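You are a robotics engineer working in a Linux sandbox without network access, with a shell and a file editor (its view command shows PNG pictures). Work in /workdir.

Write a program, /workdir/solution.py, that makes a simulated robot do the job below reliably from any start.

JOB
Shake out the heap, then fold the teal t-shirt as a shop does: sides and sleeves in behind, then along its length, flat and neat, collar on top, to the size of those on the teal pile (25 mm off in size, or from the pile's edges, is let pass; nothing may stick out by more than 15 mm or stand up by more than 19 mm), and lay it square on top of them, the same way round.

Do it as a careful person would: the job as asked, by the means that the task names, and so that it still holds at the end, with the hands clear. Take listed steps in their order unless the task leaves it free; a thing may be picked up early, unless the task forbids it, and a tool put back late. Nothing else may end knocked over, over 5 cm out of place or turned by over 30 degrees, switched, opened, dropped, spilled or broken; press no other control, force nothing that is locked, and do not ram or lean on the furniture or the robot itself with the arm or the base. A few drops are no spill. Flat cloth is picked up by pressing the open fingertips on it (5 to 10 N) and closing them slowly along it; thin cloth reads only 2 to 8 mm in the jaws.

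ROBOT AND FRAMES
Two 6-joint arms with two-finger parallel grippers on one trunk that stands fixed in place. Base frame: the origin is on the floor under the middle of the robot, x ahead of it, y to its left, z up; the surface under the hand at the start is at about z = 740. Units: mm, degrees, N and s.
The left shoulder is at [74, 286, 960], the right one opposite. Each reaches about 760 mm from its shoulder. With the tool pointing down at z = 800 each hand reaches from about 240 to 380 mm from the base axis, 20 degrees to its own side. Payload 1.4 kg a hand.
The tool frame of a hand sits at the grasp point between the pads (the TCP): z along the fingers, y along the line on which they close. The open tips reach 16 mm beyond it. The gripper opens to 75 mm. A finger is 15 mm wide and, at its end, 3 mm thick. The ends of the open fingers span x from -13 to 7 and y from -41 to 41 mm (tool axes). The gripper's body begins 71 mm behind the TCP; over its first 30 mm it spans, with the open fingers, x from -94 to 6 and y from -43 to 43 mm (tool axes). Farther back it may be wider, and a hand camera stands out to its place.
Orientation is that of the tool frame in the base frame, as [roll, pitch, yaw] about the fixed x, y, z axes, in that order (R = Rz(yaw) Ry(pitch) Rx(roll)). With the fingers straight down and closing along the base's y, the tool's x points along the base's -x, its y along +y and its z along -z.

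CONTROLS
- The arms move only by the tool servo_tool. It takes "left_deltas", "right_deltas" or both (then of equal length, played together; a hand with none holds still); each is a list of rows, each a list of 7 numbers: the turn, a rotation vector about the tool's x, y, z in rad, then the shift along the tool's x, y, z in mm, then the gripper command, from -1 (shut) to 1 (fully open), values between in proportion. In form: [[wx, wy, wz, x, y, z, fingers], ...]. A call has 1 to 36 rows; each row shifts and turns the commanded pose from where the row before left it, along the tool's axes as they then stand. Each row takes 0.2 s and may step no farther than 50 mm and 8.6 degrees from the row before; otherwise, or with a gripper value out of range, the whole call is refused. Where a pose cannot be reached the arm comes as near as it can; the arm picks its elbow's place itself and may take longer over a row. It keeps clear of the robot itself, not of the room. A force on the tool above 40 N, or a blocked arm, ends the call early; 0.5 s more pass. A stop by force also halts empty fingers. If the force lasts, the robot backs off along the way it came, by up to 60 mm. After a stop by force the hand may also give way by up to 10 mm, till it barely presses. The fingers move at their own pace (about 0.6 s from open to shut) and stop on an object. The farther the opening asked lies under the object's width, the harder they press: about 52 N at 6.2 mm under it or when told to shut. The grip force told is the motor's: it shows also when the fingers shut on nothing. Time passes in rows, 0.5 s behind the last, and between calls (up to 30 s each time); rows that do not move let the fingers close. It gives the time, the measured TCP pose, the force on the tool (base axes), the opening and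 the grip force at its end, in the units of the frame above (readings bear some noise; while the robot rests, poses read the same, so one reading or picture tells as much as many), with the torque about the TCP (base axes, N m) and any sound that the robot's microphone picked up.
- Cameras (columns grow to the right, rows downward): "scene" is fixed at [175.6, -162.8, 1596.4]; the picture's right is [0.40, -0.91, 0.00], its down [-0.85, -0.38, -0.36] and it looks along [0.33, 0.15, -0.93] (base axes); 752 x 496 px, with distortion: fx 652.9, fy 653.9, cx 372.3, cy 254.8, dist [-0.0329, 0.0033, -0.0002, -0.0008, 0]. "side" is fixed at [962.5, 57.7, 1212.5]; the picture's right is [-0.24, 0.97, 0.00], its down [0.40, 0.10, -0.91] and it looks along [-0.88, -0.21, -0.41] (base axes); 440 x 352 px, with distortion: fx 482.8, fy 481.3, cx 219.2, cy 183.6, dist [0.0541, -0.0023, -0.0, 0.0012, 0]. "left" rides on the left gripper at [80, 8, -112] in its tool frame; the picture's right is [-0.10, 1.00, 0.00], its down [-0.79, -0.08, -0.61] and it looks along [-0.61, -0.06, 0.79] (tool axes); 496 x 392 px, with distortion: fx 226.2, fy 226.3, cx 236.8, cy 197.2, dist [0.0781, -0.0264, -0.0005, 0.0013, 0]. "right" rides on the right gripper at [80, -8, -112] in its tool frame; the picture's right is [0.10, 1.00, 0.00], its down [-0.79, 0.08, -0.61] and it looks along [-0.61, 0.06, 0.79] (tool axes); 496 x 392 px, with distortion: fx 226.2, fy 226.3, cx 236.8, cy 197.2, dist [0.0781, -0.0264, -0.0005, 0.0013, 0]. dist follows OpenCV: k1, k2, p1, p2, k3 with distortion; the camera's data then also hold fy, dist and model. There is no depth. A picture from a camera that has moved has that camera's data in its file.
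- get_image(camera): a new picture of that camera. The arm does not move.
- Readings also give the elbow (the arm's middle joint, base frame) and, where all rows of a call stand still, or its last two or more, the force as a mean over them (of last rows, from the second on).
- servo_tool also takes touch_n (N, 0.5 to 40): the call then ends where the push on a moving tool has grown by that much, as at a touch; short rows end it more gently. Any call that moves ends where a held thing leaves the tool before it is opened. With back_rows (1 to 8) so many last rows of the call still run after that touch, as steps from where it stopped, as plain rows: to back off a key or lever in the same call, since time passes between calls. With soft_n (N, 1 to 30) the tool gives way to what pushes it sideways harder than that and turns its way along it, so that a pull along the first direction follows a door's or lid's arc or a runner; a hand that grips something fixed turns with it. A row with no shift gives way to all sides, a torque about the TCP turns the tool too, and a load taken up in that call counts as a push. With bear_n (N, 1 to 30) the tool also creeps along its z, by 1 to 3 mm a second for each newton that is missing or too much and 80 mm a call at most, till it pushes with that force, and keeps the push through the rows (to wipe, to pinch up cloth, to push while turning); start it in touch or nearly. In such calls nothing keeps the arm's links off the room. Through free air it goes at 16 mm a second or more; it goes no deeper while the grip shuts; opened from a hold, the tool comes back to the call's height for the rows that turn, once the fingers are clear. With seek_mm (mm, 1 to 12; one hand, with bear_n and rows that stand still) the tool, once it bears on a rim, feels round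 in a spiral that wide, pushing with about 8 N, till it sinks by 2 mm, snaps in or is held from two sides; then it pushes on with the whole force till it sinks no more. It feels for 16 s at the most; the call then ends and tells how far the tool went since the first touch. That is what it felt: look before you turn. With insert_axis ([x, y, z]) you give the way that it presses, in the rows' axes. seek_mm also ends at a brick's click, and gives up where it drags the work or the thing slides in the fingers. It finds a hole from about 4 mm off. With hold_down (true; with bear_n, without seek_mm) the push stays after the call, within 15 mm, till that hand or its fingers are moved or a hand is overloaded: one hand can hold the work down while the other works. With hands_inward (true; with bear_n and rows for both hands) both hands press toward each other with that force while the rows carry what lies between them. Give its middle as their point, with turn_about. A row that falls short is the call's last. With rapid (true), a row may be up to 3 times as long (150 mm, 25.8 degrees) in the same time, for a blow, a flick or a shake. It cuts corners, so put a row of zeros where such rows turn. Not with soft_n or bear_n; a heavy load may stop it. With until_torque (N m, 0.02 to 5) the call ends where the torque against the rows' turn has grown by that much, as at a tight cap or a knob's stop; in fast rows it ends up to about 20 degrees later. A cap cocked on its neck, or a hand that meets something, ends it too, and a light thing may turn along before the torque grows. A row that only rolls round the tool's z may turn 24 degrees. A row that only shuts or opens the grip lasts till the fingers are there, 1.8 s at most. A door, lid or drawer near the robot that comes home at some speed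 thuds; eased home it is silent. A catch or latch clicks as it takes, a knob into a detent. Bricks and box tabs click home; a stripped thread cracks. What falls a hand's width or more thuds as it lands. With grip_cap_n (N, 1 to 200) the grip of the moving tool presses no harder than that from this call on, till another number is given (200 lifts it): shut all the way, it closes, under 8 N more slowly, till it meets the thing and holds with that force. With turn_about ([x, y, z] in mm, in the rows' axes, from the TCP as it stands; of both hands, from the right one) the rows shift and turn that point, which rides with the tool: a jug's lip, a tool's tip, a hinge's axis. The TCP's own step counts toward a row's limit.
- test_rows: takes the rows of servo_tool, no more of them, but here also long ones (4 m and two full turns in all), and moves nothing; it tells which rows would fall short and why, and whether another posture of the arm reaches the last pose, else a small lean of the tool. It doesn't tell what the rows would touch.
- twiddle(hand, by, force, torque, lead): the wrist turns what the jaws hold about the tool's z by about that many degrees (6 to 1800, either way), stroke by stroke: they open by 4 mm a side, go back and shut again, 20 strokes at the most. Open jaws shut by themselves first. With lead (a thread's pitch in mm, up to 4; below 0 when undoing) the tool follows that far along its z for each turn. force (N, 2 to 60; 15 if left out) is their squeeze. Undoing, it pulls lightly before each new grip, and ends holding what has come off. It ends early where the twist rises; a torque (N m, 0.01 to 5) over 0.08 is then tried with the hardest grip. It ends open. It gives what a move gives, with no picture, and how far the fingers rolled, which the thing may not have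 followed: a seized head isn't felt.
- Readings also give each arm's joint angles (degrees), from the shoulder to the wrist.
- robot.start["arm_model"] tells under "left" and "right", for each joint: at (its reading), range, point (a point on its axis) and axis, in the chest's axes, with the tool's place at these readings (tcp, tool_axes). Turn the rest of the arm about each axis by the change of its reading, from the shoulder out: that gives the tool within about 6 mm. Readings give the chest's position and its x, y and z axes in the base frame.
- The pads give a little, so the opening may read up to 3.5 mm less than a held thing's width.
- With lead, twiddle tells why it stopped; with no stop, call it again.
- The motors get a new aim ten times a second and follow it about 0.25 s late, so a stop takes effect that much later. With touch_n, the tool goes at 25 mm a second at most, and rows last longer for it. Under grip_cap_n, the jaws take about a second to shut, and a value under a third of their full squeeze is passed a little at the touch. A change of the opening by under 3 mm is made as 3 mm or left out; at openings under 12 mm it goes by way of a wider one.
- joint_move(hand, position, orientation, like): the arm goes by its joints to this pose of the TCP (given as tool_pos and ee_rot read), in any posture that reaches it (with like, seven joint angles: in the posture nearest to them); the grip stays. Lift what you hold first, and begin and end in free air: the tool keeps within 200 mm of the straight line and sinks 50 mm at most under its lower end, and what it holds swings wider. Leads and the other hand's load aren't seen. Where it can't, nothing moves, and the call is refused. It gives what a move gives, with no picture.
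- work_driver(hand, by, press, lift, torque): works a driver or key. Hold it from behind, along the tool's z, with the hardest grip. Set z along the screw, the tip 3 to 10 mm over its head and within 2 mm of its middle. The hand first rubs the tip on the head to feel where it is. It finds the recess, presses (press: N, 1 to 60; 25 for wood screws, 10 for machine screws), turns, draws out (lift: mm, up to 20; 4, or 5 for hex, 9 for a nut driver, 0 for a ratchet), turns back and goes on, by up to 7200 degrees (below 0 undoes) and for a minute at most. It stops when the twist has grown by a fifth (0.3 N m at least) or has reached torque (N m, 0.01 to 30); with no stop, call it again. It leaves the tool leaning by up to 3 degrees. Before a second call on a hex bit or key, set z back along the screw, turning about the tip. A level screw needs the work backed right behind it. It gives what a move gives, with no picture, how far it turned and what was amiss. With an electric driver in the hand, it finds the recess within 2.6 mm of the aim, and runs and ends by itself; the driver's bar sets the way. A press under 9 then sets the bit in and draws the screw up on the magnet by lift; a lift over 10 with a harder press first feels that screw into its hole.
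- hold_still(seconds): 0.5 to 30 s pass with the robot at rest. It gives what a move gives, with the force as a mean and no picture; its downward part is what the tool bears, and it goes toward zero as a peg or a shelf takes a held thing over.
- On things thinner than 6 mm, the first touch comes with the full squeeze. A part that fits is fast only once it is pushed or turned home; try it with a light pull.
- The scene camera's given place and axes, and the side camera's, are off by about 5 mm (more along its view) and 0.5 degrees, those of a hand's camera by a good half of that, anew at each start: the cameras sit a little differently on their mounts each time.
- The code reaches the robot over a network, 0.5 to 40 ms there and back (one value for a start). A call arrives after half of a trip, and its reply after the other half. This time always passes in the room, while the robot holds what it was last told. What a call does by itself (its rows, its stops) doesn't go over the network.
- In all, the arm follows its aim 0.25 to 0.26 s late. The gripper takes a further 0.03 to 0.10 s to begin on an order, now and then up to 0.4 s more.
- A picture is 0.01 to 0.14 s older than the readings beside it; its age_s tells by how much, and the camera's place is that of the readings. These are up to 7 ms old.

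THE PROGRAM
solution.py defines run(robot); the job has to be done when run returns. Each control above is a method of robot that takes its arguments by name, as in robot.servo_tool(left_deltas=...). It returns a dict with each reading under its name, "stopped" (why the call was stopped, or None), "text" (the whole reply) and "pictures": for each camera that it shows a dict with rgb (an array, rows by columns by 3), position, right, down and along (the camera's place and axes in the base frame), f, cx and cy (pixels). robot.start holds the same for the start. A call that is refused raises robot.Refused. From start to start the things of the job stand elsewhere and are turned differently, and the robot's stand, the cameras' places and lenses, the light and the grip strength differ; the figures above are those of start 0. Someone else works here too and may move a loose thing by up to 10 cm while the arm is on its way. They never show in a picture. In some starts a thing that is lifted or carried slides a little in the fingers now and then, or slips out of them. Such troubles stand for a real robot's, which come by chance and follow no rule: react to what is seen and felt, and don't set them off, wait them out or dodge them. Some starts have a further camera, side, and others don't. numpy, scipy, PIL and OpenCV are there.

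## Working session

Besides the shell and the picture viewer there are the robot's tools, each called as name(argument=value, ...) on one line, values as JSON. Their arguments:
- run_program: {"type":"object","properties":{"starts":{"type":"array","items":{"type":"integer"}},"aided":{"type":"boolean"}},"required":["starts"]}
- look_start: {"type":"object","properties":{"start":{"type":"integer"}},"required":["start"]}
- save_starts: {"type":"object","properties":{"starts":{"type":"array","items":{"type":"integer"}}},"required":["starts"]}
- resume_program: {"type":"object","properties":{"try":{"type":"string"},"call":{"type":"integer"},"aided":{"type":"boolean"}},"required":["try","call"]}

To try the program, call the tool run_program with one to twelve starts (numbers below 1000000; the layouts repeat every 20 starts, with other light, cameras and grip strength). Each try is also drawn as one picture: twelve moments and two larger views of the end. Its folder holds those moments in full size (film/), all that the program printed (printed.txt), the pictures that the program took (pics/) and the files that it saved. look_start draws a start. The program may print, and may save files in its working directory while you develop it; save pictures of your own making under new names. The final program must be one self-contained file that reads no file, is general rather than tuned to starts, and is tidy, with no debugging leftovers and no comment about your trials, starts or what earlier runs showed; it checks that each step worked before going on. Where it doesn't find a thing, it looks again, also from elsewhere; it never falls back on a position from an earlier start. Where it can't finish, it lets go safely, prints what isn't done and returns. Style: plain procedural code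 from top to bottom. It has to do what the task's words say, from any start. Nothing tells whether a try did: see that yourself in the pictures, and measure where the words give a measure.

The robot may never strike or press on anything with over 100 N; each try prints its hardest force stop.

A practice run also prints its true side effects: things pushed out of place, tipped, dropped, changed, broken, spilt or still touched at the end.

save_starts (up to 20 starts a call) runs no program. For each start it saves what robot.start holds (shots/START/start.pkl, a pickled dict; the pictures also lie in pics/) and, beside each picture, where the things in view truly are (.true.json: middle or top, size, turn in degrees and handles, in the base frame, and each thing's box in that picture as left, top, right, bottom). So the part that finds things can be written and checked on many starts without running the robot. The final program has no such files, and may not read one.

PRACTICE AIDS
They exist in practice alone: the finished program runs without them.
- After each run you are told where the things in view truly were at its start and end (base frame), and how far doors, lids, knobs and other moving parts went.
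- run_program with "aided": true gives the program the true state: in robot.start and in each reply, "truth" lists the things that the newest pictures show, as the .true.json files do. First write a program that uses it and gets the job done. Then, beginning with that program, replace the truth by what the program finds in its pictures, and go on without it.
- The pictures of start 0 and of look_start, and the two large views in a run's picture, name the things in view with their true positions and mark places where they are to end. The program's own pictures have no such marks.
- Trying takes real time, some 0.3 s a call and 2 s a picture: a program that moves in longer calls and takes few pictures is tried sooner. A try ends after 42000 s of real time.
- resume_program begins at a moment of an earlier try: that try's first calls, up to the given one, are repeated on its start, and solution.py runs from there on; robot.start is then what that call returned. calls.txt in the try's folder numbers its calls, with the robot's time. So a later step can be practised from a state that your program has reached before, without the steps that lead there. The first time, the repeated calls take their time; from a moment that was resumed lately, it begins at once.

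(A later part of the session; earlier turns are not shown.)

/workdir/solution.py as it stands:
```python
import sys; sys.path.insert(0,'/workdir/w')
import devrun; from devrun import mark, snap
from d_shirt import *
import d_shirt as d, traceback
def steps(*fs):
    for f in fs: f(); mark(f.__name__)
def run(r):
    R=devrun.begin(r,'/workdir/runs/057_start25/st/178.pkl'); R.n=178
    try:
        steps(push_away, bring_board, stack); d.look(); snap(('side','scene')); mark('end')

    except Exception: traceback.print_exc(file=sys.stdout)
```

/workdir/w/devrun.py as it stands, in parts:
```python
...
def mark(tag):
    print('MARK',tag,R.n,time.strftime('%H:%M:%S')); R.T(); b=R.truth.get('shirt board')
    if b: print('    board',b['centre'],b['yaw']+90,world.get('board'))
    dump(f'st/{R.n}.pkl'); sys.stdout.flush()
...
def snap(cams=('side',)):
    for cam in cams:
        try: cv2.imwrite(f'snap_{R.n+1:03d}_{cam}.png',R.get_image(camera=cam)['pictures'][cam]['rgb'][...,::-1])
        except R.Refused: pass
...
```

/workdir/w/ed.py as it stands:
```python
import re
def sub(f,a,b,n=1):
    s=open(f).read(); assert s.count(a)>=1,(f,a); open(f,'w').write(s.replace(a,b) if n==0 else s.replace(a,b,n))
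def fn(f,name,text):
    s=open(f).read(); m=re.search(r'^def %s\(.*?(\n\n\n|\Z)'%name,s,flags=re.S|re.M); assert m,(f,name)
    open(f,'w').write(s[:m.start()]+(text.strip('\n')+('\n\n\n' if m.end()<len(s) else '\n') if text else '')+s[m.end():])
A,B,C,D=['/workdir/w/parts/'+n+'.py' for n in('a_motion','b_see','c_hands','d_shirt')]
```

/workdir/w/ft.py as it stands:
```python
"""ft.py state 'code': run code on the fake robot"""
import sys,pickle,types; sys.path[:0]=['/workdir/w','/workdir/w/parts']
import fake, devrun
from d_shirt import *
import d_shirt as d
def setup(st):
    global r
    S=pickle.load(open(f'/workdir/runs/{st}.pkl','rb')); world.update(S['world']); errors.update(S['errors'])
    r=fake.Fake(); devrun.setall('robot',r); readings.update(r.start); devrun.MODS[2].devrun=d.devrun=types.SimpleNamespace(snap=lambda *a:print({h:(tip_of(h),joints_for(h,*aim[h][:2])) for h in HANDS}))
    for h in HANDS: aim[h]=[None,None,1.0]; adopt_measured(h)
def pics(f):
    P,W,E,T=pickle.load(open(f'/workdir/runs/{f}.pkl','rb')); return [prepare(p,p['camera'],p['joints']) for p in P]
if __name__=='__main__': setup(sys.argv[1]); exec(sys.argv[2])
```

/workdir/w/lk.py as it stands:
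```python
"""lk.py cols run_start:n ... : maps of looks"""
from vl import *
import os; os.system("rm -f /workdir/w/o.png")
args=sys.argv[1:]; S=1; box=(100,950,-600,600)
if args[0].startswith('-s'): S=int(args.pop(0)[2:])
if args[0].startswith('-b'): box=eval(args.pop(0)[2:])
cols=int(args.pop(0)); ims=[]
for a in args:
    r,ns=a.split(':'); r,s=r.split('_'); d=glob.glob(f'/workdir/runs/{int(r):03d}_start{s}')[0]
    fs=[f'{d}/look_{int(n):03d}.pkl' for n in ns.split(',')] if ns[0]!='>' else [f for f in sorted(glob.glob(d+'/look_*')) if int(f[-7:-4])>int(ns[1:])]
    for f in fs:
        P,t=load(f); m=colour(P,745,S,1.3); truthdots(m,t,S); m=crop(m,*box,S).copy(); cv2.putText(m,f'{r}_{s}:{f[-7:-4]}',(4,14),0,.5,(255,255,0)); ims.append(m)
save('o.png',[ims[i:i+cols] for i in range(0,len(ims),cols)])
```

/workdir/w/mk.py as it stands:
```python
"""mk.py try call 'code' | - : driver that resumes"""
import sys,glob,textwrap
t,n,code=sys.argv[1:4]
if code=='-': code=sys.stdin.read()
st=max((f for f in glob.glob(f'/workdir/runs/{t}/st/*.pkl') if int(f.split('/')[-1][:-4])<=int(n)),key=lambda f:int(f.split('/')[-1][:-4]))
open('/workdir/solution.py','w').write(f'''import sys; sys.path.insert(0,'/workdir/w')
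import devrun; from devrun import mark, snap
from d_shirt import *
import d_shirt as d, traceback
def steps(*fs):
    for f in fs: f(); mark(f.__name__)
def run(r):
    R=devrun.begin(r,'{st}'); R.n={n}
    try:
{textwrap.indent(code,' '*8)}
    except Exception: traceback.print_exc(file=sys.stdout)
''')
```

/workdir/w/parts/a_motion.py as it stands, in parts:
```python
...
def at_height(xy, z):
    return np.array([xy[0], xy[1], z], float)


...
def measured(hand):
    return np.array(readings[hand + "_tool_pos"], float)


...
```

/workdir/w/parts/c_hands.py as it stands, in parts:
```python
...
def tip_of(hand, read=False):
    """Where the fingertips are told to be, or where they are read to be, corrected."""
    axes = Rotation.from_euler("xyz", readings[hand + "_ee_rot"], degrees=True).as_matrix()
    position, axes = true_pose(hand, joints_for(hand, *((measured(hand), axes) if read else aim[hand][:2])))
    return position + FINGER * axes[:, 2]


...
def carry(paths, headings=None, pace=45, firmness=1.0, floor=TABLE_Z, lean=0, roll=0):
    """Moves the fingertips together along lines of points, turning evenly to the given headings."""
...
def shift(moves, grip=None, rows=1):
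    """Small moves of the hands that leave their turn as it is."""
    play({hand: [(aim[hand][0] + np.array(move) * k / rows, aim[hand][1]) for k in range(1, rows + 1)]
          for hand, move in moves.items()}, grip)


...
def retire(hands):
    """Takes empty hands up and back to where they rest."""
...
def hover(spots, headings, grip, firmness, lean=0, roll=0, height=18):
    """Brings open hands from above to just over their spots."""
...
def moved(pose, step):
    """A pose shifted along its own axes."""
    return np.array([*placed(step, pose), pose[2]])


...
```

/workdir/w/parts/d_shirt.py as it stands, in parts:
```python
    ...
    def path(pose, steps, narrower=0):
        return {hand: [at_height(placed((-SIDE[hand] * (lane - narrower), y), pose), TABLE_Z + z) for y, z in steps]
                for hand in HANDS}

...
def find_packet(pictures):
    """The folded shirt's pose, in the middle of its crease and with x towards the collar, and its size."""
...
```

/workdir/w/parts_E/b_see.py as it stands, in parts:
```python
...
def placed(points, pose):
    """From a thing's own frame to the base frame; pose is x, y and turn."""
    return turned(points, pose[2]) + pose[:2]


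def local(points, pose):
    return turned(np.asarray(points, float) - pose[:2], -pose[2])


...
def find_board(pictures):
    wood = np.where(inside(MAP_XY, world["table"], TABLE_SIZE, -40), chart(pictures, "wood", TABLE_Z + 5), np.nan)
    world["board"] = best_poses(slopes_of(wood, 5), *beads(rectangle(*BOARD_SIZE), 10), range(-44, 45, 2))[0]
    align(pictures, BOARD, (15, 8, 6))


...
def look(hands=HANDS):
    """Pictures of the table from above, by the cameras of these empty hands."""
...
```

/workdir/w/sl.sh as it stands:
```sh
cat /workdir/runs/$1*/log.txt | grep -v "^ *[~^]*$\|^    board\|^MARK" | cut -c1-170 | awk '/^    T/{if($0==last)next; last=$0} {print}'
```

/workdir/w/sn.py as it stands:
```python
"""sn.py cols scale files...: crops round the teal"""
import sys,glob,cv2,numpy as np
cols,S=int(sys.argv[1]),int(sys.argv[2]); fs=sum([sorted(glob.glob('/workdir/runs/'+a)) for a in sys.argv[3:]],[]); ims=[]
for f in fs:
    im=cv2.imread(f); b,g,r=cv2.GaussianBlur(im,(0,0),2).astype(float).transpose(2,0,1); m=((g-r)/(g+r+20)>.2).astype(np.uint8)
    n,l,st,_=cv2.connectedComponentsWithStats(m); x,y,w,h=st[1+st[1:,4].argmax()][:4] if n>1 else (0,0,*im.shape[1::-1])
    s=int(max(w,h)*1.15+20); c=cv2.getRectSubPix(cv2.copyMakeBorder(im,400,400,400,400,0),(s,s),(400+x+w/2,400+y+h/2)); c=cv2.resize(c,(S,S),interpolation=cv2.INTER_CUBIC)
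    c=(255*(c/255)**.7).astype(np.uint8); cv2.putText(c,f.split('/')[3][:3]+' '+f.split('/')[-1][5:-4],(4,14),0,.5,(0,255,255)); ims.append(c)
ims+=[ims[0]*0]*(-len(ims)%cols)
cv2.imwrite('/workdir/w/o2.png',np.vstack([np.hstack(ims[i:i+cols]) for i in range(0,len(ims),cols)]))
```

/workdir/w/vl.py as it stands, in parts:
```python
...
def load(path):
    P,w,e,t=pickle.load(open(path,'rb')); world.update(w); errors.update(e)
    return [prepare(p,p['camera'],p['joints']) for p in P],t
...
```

```bash
cd /workdir && sh w/sl.sh 059 | grep -v "w0.0 |r\|^LOOK"; python3 w/lk.py -s1 -b100,1050,-850,400 4 '59_25:>186'; python3 w/sn.py 4 440 '059*/snap*side*'
```

```text
    T [[567, 165, 749], [593, 40, 743], [508, 162, 767], [439, 73, 748]] neck [623, 117, 742] open 0.27 top 779.0
packet [288.   62.3   7.6] (354.34204326091094, 277.5) [288.3 357.6]
#186 2r 247.3s 7R  |l 521,173,838 e10,-4,12 F0,1,2 w59.9 |r 531,1,828 e-0,2,11 F1,-1,2 w60.2
#187 5r 248.3s 2  |l 518,172,786 e7,-5,12 F0,0,0 w59.9 |r 531,0,776 e1,1,11 F3,1,0 w60.2
#188 14r 249.2s 2  |l 519,172,771 e8,-5,22 F-1,-0,5 w59.9 |r 537,4,762 e6,5,23 F-2,-1,5 w60.2
#189 45r 251.6s 9  |l 700,79,791 e17,3,31 F-4,4,4 w59.9 |r 698,-78,763 e11,12,28 F-7,-0,3 w60.2
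#190 18r 252.6s 2  |l 688,70,791 e24,-4,31 F6,-3,2 w59.9 |r 693,-92,759 e17,10,23 F2,2,1 w60.2
#191 20r 253.7s 2  |l 691,74,798 e2,3,7 F-2,1,1 w59.9 |r 695,-88,770 e2,4,11 F-2,-1,2 w60.2
   !! left hand out of reach, approached as far as the arm can: row 2 (row 2: the arm is stretched; short by 7.0 mm and 0.0 degrees)
#192 16r 255.4s 5  |l 684,73,960 e-2,-1,-20 F-2,2,-1 w59.9 |r 696,-93,924 e2,-5,-23 F-6,-2,-1 w60.2
#193 2r 257.5s 8R  |l 342,264,1114 e8,3,3 F2,-1,2 w59.9 |r 344,-304,1114 e7,-4,2 F1,0,2 w60.2
    T [[737, 50, 749], [755, -60, 743], [678, 53, 760], [603, -22, 749]] neck [778, 9, 742] open 0.26 top 781.0
packet [455.2 -22.5   2.6] (350.4702170453952, 265.0) [274.9 353.7]
#201 2r 268.0s 6R  |l 515,50,832 e4,-8,3 F-4,1,1 w60.2 |r 521,-114,819 e2,-0,0 F-0,0,0 w59.7
#202 7r 269.0s 2  |l 509,53,778 e-1,-6,2 F-3,0,2 w60.2 |r 520,-114,770 e1,-1,3 F0,0,1 w59.7
#203 18r 269.9s 2  |l 509,52,771 e-1,-7,19 F-3,0,9 w60.2 |r 524,-112,762 e5,1,20 F-3,-1,8 w59.7
#204 45r 272.4s 9  |l 677,52,786 e7,-10,27 F-8,4,5 w60.2 |r 705,-97,761 e16,7,26 F3,2,4 w59.7
#205 19r 273.4s 2  |l 673,51,788 e12,-22,28 F4,-3,5 w60.2 |r 695,-106,757 e22,5,22 F6,2,2 w59.7
#206 17r 274.3s 2  |l 674,50,792 e1,-1,4 F-0,1,0 w60.2 |r 699,-102,766 e4,4,9 F-4,-1,3 w59.7
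#207 21r 275.9s 5  |l 668,47,954 e-0,-4,-16 F5,-2,1 w60.2 |r 697,-110,918 e2,-4,-16 F-3,-1,-1 w59.7
#208 4r 278.0s 8R  |l 339,262,1113 e4,0,2 F2,-1,2 w60.2 |r 344,-302,1118 e7,-2,6 F2,0,2 w59.7
    T [[880, 99, 749], [927, -17, 743], [822, 84, 760], [771, -10, 749]] neck [940, 61, 742] open 0.26 top 780.0
packet [626.4 -46.3  16.4] (337.0182957395016, 255.0) [280.8 342.5]
board [ 369.4 -599.2   -0.7] goal [ 420.3 -111.1   16.4]
#216 4r 289.4s 9R  |r 374,-784,825 e2,-8,9 F-0,-1,1 w0.0
#217 1r 290.3s 2  |r 372,-782,774 e-0,-7,11 F0,0,1 w0.0
#218 9r 294.7s 19  |r 405,-554,757 e4,-23,5 F2,-5,3 w0.0
#219 3r 296.2s 5  |r 399,-549,935 e-2,-2,-6 F-0,1,-1 w0.0
#220 2r 297.8s 5R  |r 343,-296,1113 e6,4,1 F1,-1,1 w0.0
board [ 378.8 -396.1    5.4] goal [ 420.3 -111.1   16.4]
#228 5r 308.1s 6R  |r 368,-583,829 e-2,-8,8 F0,-0,1 w0.0
#229 2r 309.1s 2  |r 369,-582,778 e-1,-8,9 F0,-1,0 w0.0
#230 11r 313.5s 19  |r 405,-349,756 e0,-22,3 F2,-3,4 w0.0
#231 4r 315.0s 5  |r 404,-350,935 e0,-6,-7 F-1,0,-2 w0.0
#232 3r 316.3s 3R  |r 345,-308,1116 e8,-8,5 F2,0,2 w0.0
board [ 401.5 -186.4    9.1] goal [ 420.3 -111.1   16.4]
#240 3r 326.5s 5R  |r 384,-372,828 e0,-1,6 F1,0,1 w0.0
#241 2r 327.4s 2  |r 387,-375,775 e3,-4,5 F-0,-0,2 w0.0
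#242 6r 330.0s 10  |r 405,-285,756 e-4,-15,3 F-2,-2,2 w0.0
#243 4r 331.5s 5  |r 406,-293,938 e-1,-7,-4 F-1,1,-2 w0.0
#244 2r 332.7s 3R  |r 344,-298,1117 e7,2,6 F-0,0,0 w0.0
packet [634.7 -43.5  16.2] (329.18984882357756, 258.5) [281.4 344.5]
#259 4r 352.5s 8R  |l 609,105,860 e2,-1,3 F-0,0,2 w44.6 |r 697,-182,830 e1,-3,-2 F-5,0,0 w44.8
#260 2r 353.4s 2  |l 607,105,810 e0,-1,5 F-2,-0,2 w44.6 |r 696,-183,777 e0,-3,-3 F2,-0,0 w44.8
#261 2r 354.6s 3  |l 605,105,787 e-1,-1,19 F-6,4,6 w44.5 |r 697,-183,767 e2,-3,24 F-5,-1,6 w44.6
table {'left': 742.606552093547, 'right': 748.2747747696764} end [ 225.5 -149.9   11.5]
#262 19r 357.0s 9  |l 628,58,791 e2,6,7 F-3,3,2 w44.6 |r 690,-141,767 e4,-15,4 F-3,-1,2 w44.6
[(-43.75738737506242, 54.0), (51.24261262493758, 57.00000000000001)]
#265 20r 358.2s 1  |l 628,51,790 e2,-1,6 F-0,1,1 w6.1 |r 688,-136,763 e2,-11,0 F-4,0,2 w4.4
#266 27r 359.8s 5  |l 604,62,841 e-3,-5,-13 F3,-2,-1 w6.1 |r 680,-154,834 e2,-4,1 F-6,1,1 w4.4
    T [[850, 93, 750], [899, -22, 743], [791, 79, 759], [740, -19, 749]] neck [912, 57, 742] open 0.26 top 842.0
[(-43.75738737506242, 53.99999999999997), (56.24261262493758, 59.99999999999999)]
#269 53r 362.7s 11  |l 380,-7,846 e-2,-0,-2 F2,-0,-1 w6.1 |r 441,-228,820 e1,-4,-8 F3,0,-2 w4.4
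    T [[639, 6, 750], [675, -114, 743], [583, 0, 791], [536, -94, 797]] neck [687, -39, 742] open 0.26 top 835.0
[(-48.49485515939301, 54.0), (71.50514484060699, 57.00000000000001)]
#272 46r 365.0s 8R  |l 229,-56,843 e5,-3,14 F-0,1,2 w6.1 |r 278,-254,827 e3,-1,6 F0,0,2 w4.2
    T [[490, -22, 796], [523, -146, 794], [422, -39, 803], [368, -132, 797]] neck [540, -75, 789] open 0.26 top 847.0
[(-83.49485515939298, 29.999999999999996), (81.50514484060699, 30.000000000000004)]
#275 18r 366.0s 1  |l 226,-54,840 e2,-1,11 F-0,-0,2 w41.0 |r 278,-255,826 e3,-2,5 F-0,1,1 w41.0
#278 30r 369.1s 12  |l 293,65,1014 e-5,1,-2 F0,-0,-2 w41.0 |r 384,-332,1009 e2,-5,1 F-3,0,-0 w41.0
[(-68.49485515939301, 29.999999999999996), (71.50514484060702, 30.000000000000004)]
#281 2r 370.7s 4R  |l 342,260,1104 e8,-2,-8 F2,1,2 w41.0 |r 340,-303,1114 e3,-3,3 F-0,-2,0 w41.0
    T [[490, -22, 796], [523, -146, 794], [422, -39, 803], [368, -132, 797]] neck [540, -75, 789] open 0.27 top 826.0
```

View /workdir/w/o.png

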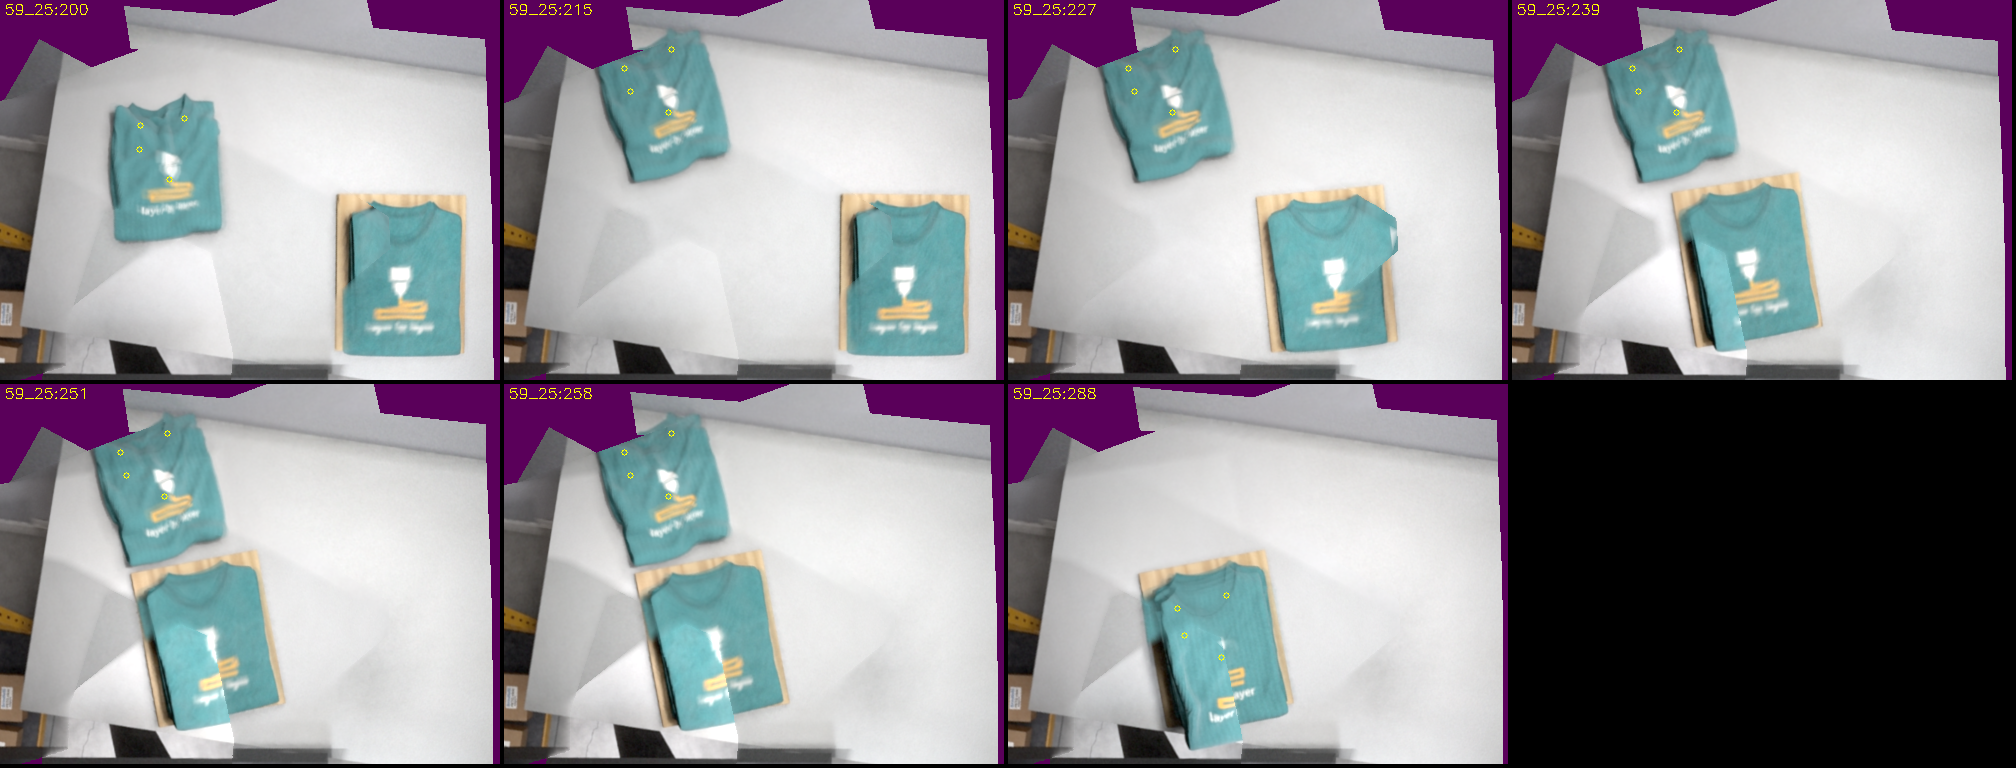

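View /workdir/w/o2.png

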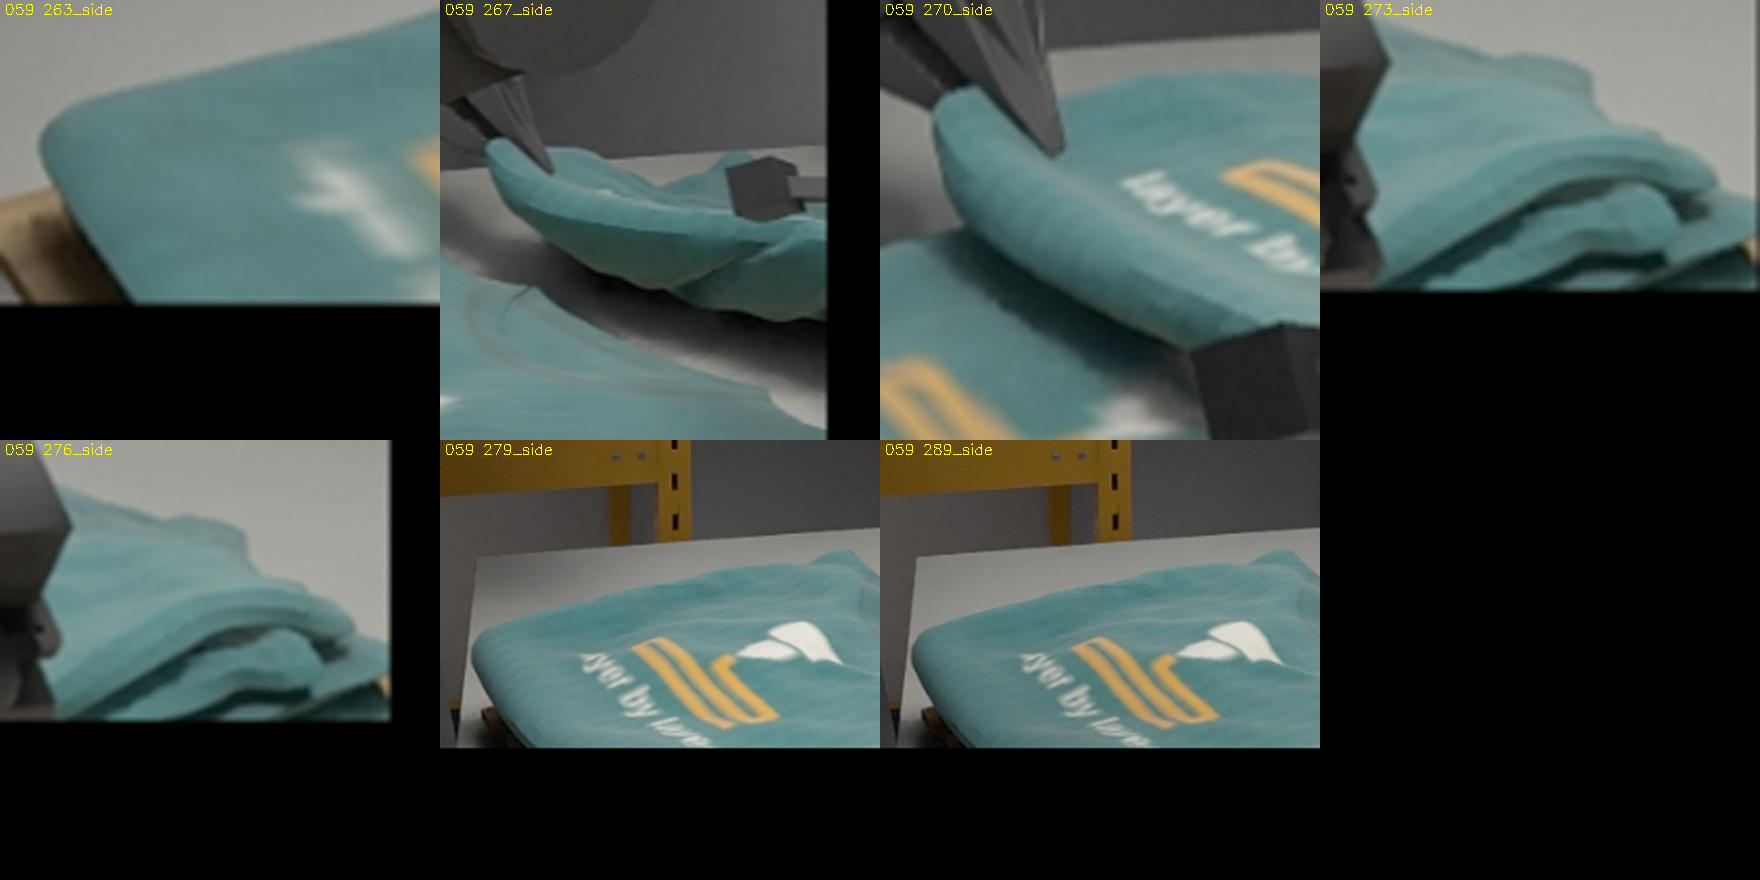

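```bash
cd /workdir && ls runs/059_start25/film; python3 - <<'E'
import cv2,glob,pickle,numpy as np
P,W,E,T=pickle.load(open('/workdir/runs/059_start25/look_288.pkl','rb'))
for k,v in T.items():
    if 'shirt' in k or 'pile' in k: print(k,v)
ims=[p['rgb'][...,::-1] for p in P]
a=np.hstack(ims)
s=cv2.imread(glob.glob('/workdir/runs/059_start25/snap_290_scene.png')[0]); s2=cv2.imread('/workdir/runs/059_start25/snap_289_side.png')
b=np.zeros((744,a.shape[1],3),np.uint8); s=cv2.resize(s,None,fx=1.5,fy=1.5); b[:,:s.shape[1]]=s; s2=cv2.resize(s2,None,fx=1.9,fy=1.9); b[:s2.shape[0],s.shape[1]:s.shape[1]+s2.shape[1]]=s2
cv2.imwrite('/workdir/w/o.png',np.vstack([a,b]))
E
```

```text
00_235s.png
01_247s.png
02_278s.png
03_295s.png
04_313s.png
05_347s.png
06_357s.png
07_363s.png
08_365s.png
09_366s.png
10_379s.png
11_379s.png
teal t-shirt {'name': 'teal t-shirt', 'centre': [366.0, -114.0, 799.0], 'corners': [[504.0, 43.0, 811.0], [192.0, -18.0, 800.0], [246.0, -274.0, 812.0], [558.0, -216.0, 793.0]], 'top_z': 826.0, 'own_corners': [[490.0, -22.0, 796.0], [523.0, -146.0, 794.0], [422.0, -39.0, 803.0], [368.0, -132.0, 797.0]], 'lies_open': 0.27, 'neck': [540.0, -75.0, 789.0]}
pile {'name': 'folded teal t-shirt', 'centre': [408.0, -116.0, 777.0], 'size': [286.0, 372.0, 20.0], 'yaw': -78.0, 'tilt': 0, 'foot_top_z': [768.0, 787.0]}
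pile2 {'name': 'folded teal t-shirt', 'centre': [415.0, -120.0, 758.0], 'size': [286.0, 372.0, 20.0], 'yaw': -81.0, 'tilt': 0, 'foot_top_z': [748.0, 768.0]}
shirt board {'name': 'shirt board', 'centre': [417.0, -118.0, 744.0], 'size': [320.0, 390.0, 8.0], 'yaw': -79.0, 'tilt': 0, 'foot_top_z': [740.0, 748.0]}
```

View /workdir/w/o.png

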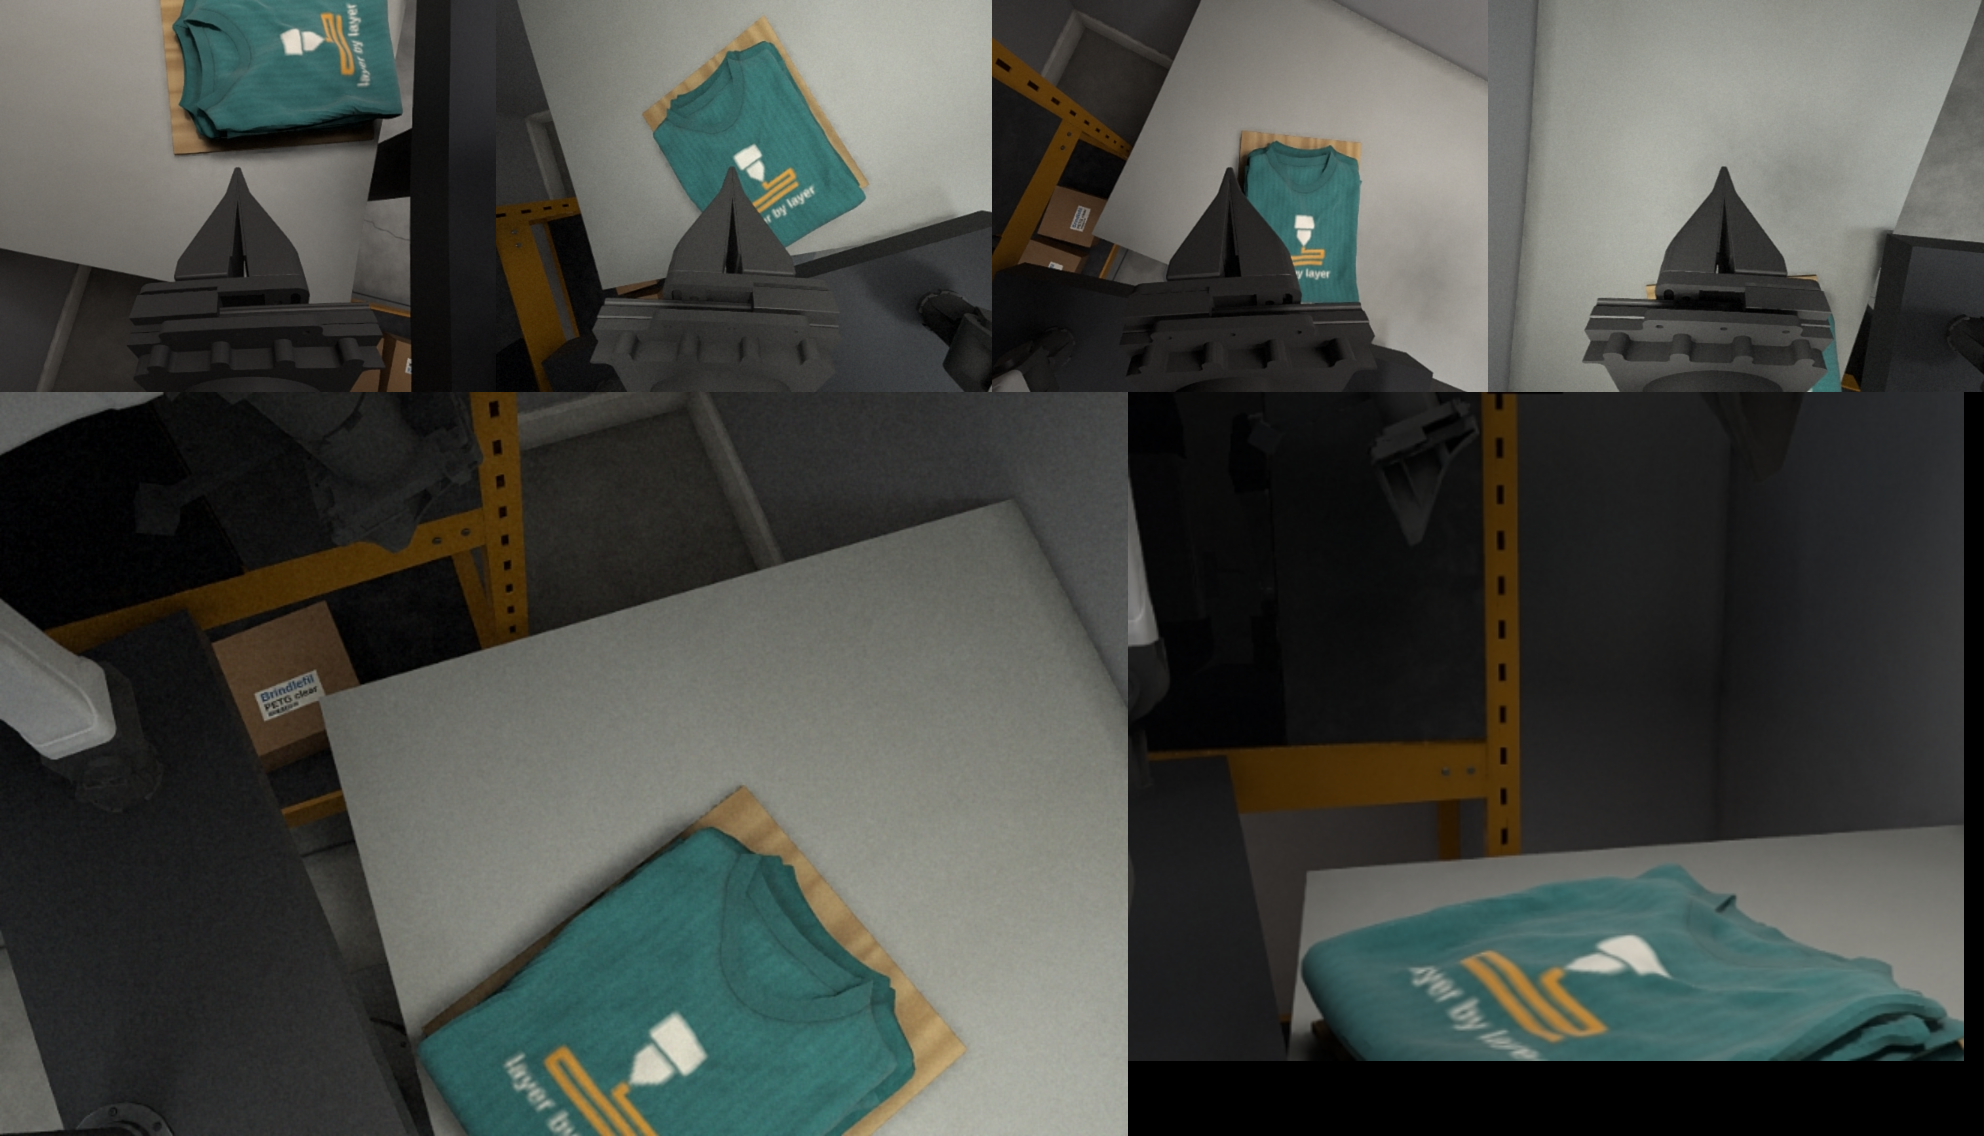

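```bash
cd /workdir && python3 - <<'E'
import cv2,glob,pickle,numpy as np
rows=[]
for n in (185,200,215):
    P,W,E,T=pickle.load(open(f'/workdir/runs/059_start25/look_{n}.pkl','rb'))
    print(T['teal t-shirt']['corners'],T['teal t-shirt']['centre'])
    rows.append(np.hstack([p['rgb'][:260,...,::-1] for p in P[:3]]))
cv2.imwrite('/workdir/w/o.png',cv2.resize(np.vstack(rows),None,fx=1.35,fy=1.35,interpolation=cv2.INTER_CUBIC))
print(E)
E
```

```text
[[589.0, 234.0, 775.0], [276.0, 192.0, 761.0], [311.0, -57.0, 763.0], [636.0, -28.0, 750.0]] [446.0, 87.0, 754.0]
[[768.0, 116.0, 770.0], [450.0, 105.0, 762.0], [474.0, -148.0, 763.0], [797.0, -132.0, 745.0]] [613.0, -11.0, 754.0]
[[889.0, 171.0, 770.0], [597.0, 79.0, 760.0], [662.0, -152.0, 762.0], [979.0, -81.0, 745.0]] [775.0, 3.0, 753.0]
{'left': array([-3.91826995e-02, -3.35867898e-01, -1.55743961e-01,  6.53569889e+00,
       -1.19324715e+00, -1.26662141e+00, -1.27287088e-01, -8.21370324e-01,
        2.23939484e+00, -1.02422706e-01, -2.14576878e-02, -3.67603172e-03,
       -3.07821534e-01,  2.48952372e+00,  2.79119167e+00]), 'right': array([ 0.19613208, -0.18701964, -0.3496062 , -0.99605271, -0.61086865,
        3.18318493, -0.06050099,  0.460912  ,  1.92389995,  0.1254772 ,
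        0.10970501,  0.09538617,  0.37987793,  3.2391238 , -0.06366082]), 'scene': array([ 0.1488976 ,  0.07016459,  0.06203117,  0.0131434 , -0.85956458,
       -0.05398233])}
```

View /workdir/w/o.png

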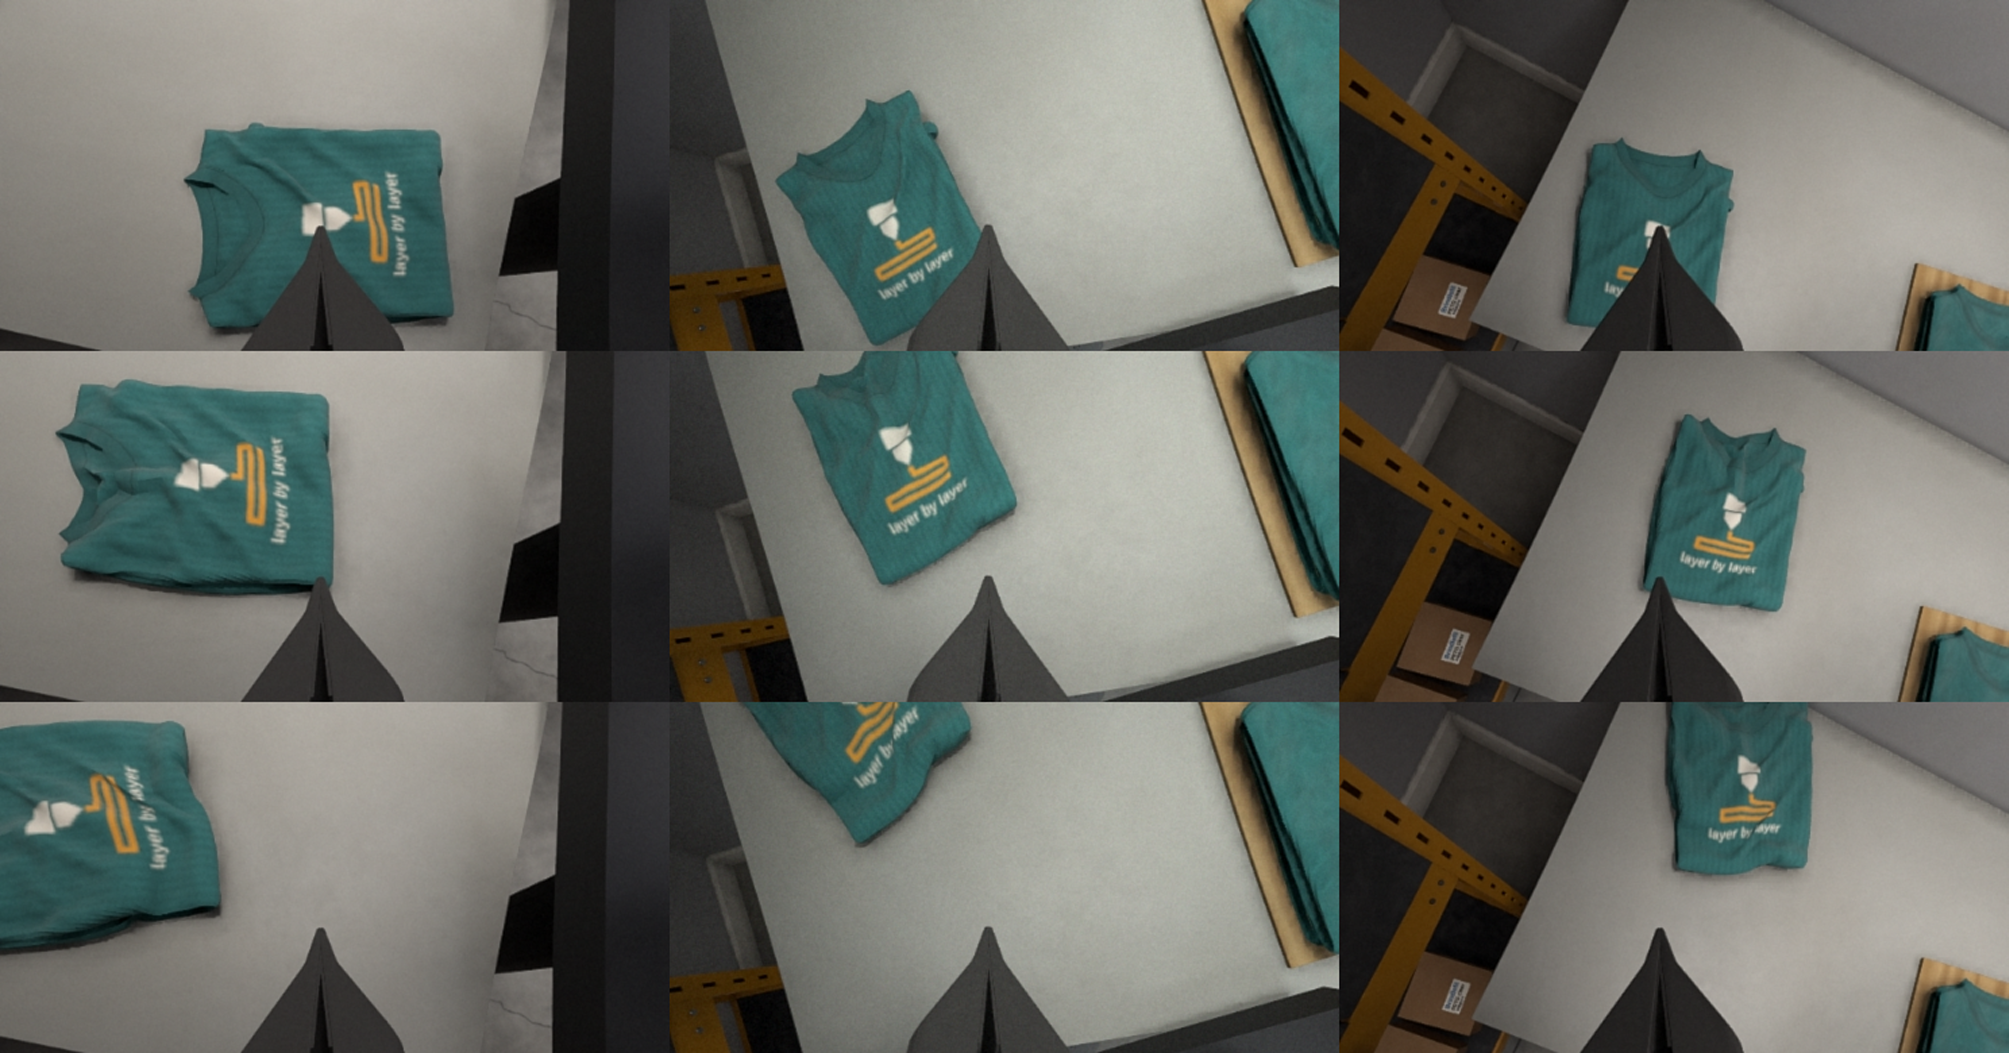

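```bash
cd /workdir && python3 - <<'E'
import sys; sys.path.insert(0,'w')
from ed import *
fn(D,'push_away','''
def scoop(packet, width):
    """Slips a finger of each hand under the folded shirt, from the sides and near the crease, and grips it there.

    Gives where each hand holds it, in its own frame, and at what height that hand felt the table."""
    spots = {hand: placed((35, SIDE[hand] * (width / 2 + 12)), packet) for hand in HANDS}
    hover(spots, {hand: packet[2] - 60 * SIDE[hand] for hand in HANDS}, 0.2, 0.5, 55, 90, 40)
    shift(dict.fromkeys(HANDS, (0, 0, -37)), rows=3)
    grips = {hand: np.array([35, SIDE[hand] * width / 2, TABLE_Z - 16 + (measured(hand) - aim[hand][0])[2]]) for hand in HANDS}
    steer(grips, packet, [(0, 12, 15), (5, -44, 15)], pace=10)
    shift(dict.fromkeys(HANDS, (0, 0, 0)), grip=-1)
    holding.update(HANDS)
    for hand in HANDS:
        grips[hand][:2] = local(tip_of(hand, read=True)[:2], packet) + (-6, 14 * SIDE[hand])
    print("grips", grips)
    return grips


def steer(grips, pose, steps, pace=25, heading=60, lean=55):
    """Moves the hands to their grips on a folded shirt at this pose, and by steps ahead, outward and up from there."""
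    paths = {hand: [grips[hand] + np.multiply(step, (1, SIDE[hand], 1)) for step in steps] for hand in HANDS}
    carry({hand: [at_height(placed(point[:2], pose), point[2]) for point in path] for hand, path in paths.items()},
          {hand: pose[2] - heading * SIDE[hand] for hand in HANDS}, pace, 0.5, lean=lean, roll=90)
    devrun.snap(("side", "scene"))


def release(grips, pose, height, heading=60, lean=55):
    """Opens the hands and draws the lower fingers out from under the folded shirt."""
    holding.clear()
    shift(dict.fromkeys(HANDS, (0, 0, 0)), grip=-0.2)
    steer(grips, pose, [(-8, 55, height + 8), (-8, 70, height + 60)], 20, heading, lean)
    steer(grips, np.array([380, pose[1], 0]), [(0, 90, 280)], 60, heading, 30)
    retire(HANDS)


def push_away():
    """Slides the folded shirt to the back of the table, so that the board fits in before it."""
    packet, (_, width) = find_packet(look())
    grips = scoop(packet, width)
    goal = np.array([622.0, 0, 0])
    steer(grips, moved(goal, (packet[0] - goal[0], 0)), [(0, 0, 6)], 12)
    steer(grips, goal, [(0, 0, 6)])
    release(grips, goal, 0)
''')
fn(D,'stack','''
def stack():
    """Draws the folded shirt up onto the pile, crease first."""
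    pictures = look()
    find_board(pictures)
    packet, (_, width) = find_packet(pictures)
    end = moved(world["board"], (-PILE_SIZE[0] / 2 - 6, 4)) + (0, 0, 1)
    grips = scoop(packet, width)
    steer(grips, packet, [(0, 0, 40), (-10, 2, 85)], 20)
    steer(grips, end, [(330, 2, 85), (170, 2, 75)])
    steer(grips, end, [(0, 2, 75), (0, 2, 62)], 25, 70, 30)
    release(grips, end, 56, 70, 30)
''')
E
cat > w/t1.py <<'E'
d.look=lambda:0; d.find_board=lambda P:0
for pk in ((288,62,8),(260,0,0)):
    d.find_packet=lambda P:(np.array(pk,float),(360,275)); push_away()
for pk in ((620,0,0),(630,20,4),(630,-20,4),(610,20,-4)):
    pk=np.array(pk,float)
    d.find_packet=lambda P:(pk,(360,275)); world['board']=moved(pk,(-216,0)); d.devrun.snap=lambda *a:0
    try: stack()
    except Trouble as e: print(e)
E
python3 w/ft.py 046_start25/st/128 "$(cat w/t1.py)"
```

```text
{'left': (array([314.6, 160.2, 739. ]), array([ -0.7,  33. , 147.3, -21.1, -45. , -18.8])), 'right': (array([340.6, -25. , 739. ]), array([ 24.2,  45.5, 139.5, -48.4,  34.5,  57.6]))}
grips {'left': array([ 34. , 107.5, 724. ]), 'right': array([  34. , -107.5,  724. ])}
{'left': (array([322. , 107.5, 730. ]), array([-10.3,  41.8, 149.4, -47.7, -45.8, -37.6])), 'right': (array([ 322. , -107.5,  730. ]), array([ 10.8,  46.7, 152.7, -60. ,  38.3,  52.7]))}
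{'left': (array([656. , 107.5, 730. ]), array([ -5.1,  75.3,  59.5,   0.8, -40.3, -48.8])), 'right': (array([ 656. , -107.5,  730. ]), array([ 4.4, 88.2, 33.6, 21.8, 42.4, 46.3]))}
{'left': (array([648. , 177.5, 784. ]), array([  2.4,  66.3,  63.5,  11.6, -44.6, -40.4])), 'right': (array([ 648. , -177.5,  784. ]), array([-2.7, 77.6, 41.9, 29.7, 46.5, 38.3]))}
{'left': (array([ 414. ,  197.5, 1004. ]), array([  0.2,   5.3,  96.9,  53.8, -27. , -33.1])), 'right': (array([ 414. , -197.5, 1004. ]), array([-0.8, 12.3, 90.4, 61.1, 28.9, 30.8]))}
{'left': (array([300. ,  93.5, 739. ]), array([-14. ,  38.8, 141.9, -25.1, -50.5, -21.7])), 'right': (array([300. , -93.5, 739. ]), array([ 11.8,  41.4, 143. , -30.2,  49.2,  31.4]))}
grips {'left': array([ 34. , 107.5, 724. ]), 'right': array([  34. , -107.5,  724. ])}
{'left': (array([294. , 107.5, 730. ]), array([-11.7,  41.5, 137.7, -14.3, -52.3, -10. ])), 'right': (array([ 294. , -107.5,  730. ]), array([  9.1,  43.4, 139.2, -19.8,  52.2,  20.3]))}
{'left': (array([656. , 107.5, 730. ]), array([ -5.1,  75.3,  59.5,   0.8, -40.3, -48.8])), 'right': (array([ 656. , -107.5,  730. ]), array([ 4.4, 88.2, 33.6, 21.8, 42.4, 46.3]))}
{'left': (array([648. , 177.5, 784. ]), array([  2.4,  66.3,  63.5,  11.6, -44.6, -40.4])), 'right': (array([ 648. , -177.5,  784. ]), array([-2.7, 77.6, 41.9, 29.7, 46.5, 38.3]))}
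{'left': (array([ 414. ,  197.5, 1004. ]), array([  0.2,   5.3,  96.9,  53.8, -27. , -33.1])), 'right': (array([ 414. , -197.5, 1004. ]), array([-0.8, 12.3, 90.4, 61.1, 28.9, 30.8]))}
grips {'left': array([ 34. , 107.5, 724. ]), 'right': array([  34. , -107.5,  724. ])}
grips {'left': array([ 34. , 107.5, 724. ]), 'right': array([  34. , -107.5,  724. ])}
grips {'left': array([ 34. , 107.5, 724. ]), 'right': array([  34. , -107.5,  724. ])}
grips {'left': array([ 34. , 107.5, 724. ]), 'right': array([  34. , -107.5,  724. ])}
```

```bash
cd /workdir && python3 w/mk.py 057_start25 178 - <<E
steps(push_away, bring_board, stack); d.look(); snap(('side','scene')); mark('end'); steps(put_board_back)
E
```

```text
(no output)
```

resume_program(try="057_start25", call=178, aided=true)

```text
start 25: the program ran to its end; ended at 251 s after 11 calls; force stops 1, the hardest at 40 N; side effects: shirt board was pushed out of place; picture: runs/060_start25/film.png
truly, at the start (base frame, mm): teal t-shirt middle [487.0, -131.0, 784.0], its own corners (two of the hem, then the upper outer ends) [[493.0, -37.0, 744.0], [504.0, -144.0, 742.0], [375.0, -33.0, 752.0], [557.0, -72.0, 741.0]], the middle of its top edge [440.0, -235.0, 745.0], 12% lying open
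truly, at the end (base frame, mm): teal t-shirt middle [446.0, 87.0, 754.0], its own corners (two of the hem, then the upper outer ends) [[567.0, 165.0, 749.0], [593.0, 40.0, 743.0], [508.0, 162.0, 767.0], [439.0, 73.0, 748.0]], the middle of its top edge [623.0, 117.0, 742.0], 27% lying open
truly, parts that move: smoked cupboard door turns from 0 (shut) to 110 (open) degrees: 0 at the start, 0 to 0 on the way, 0 at the end
```

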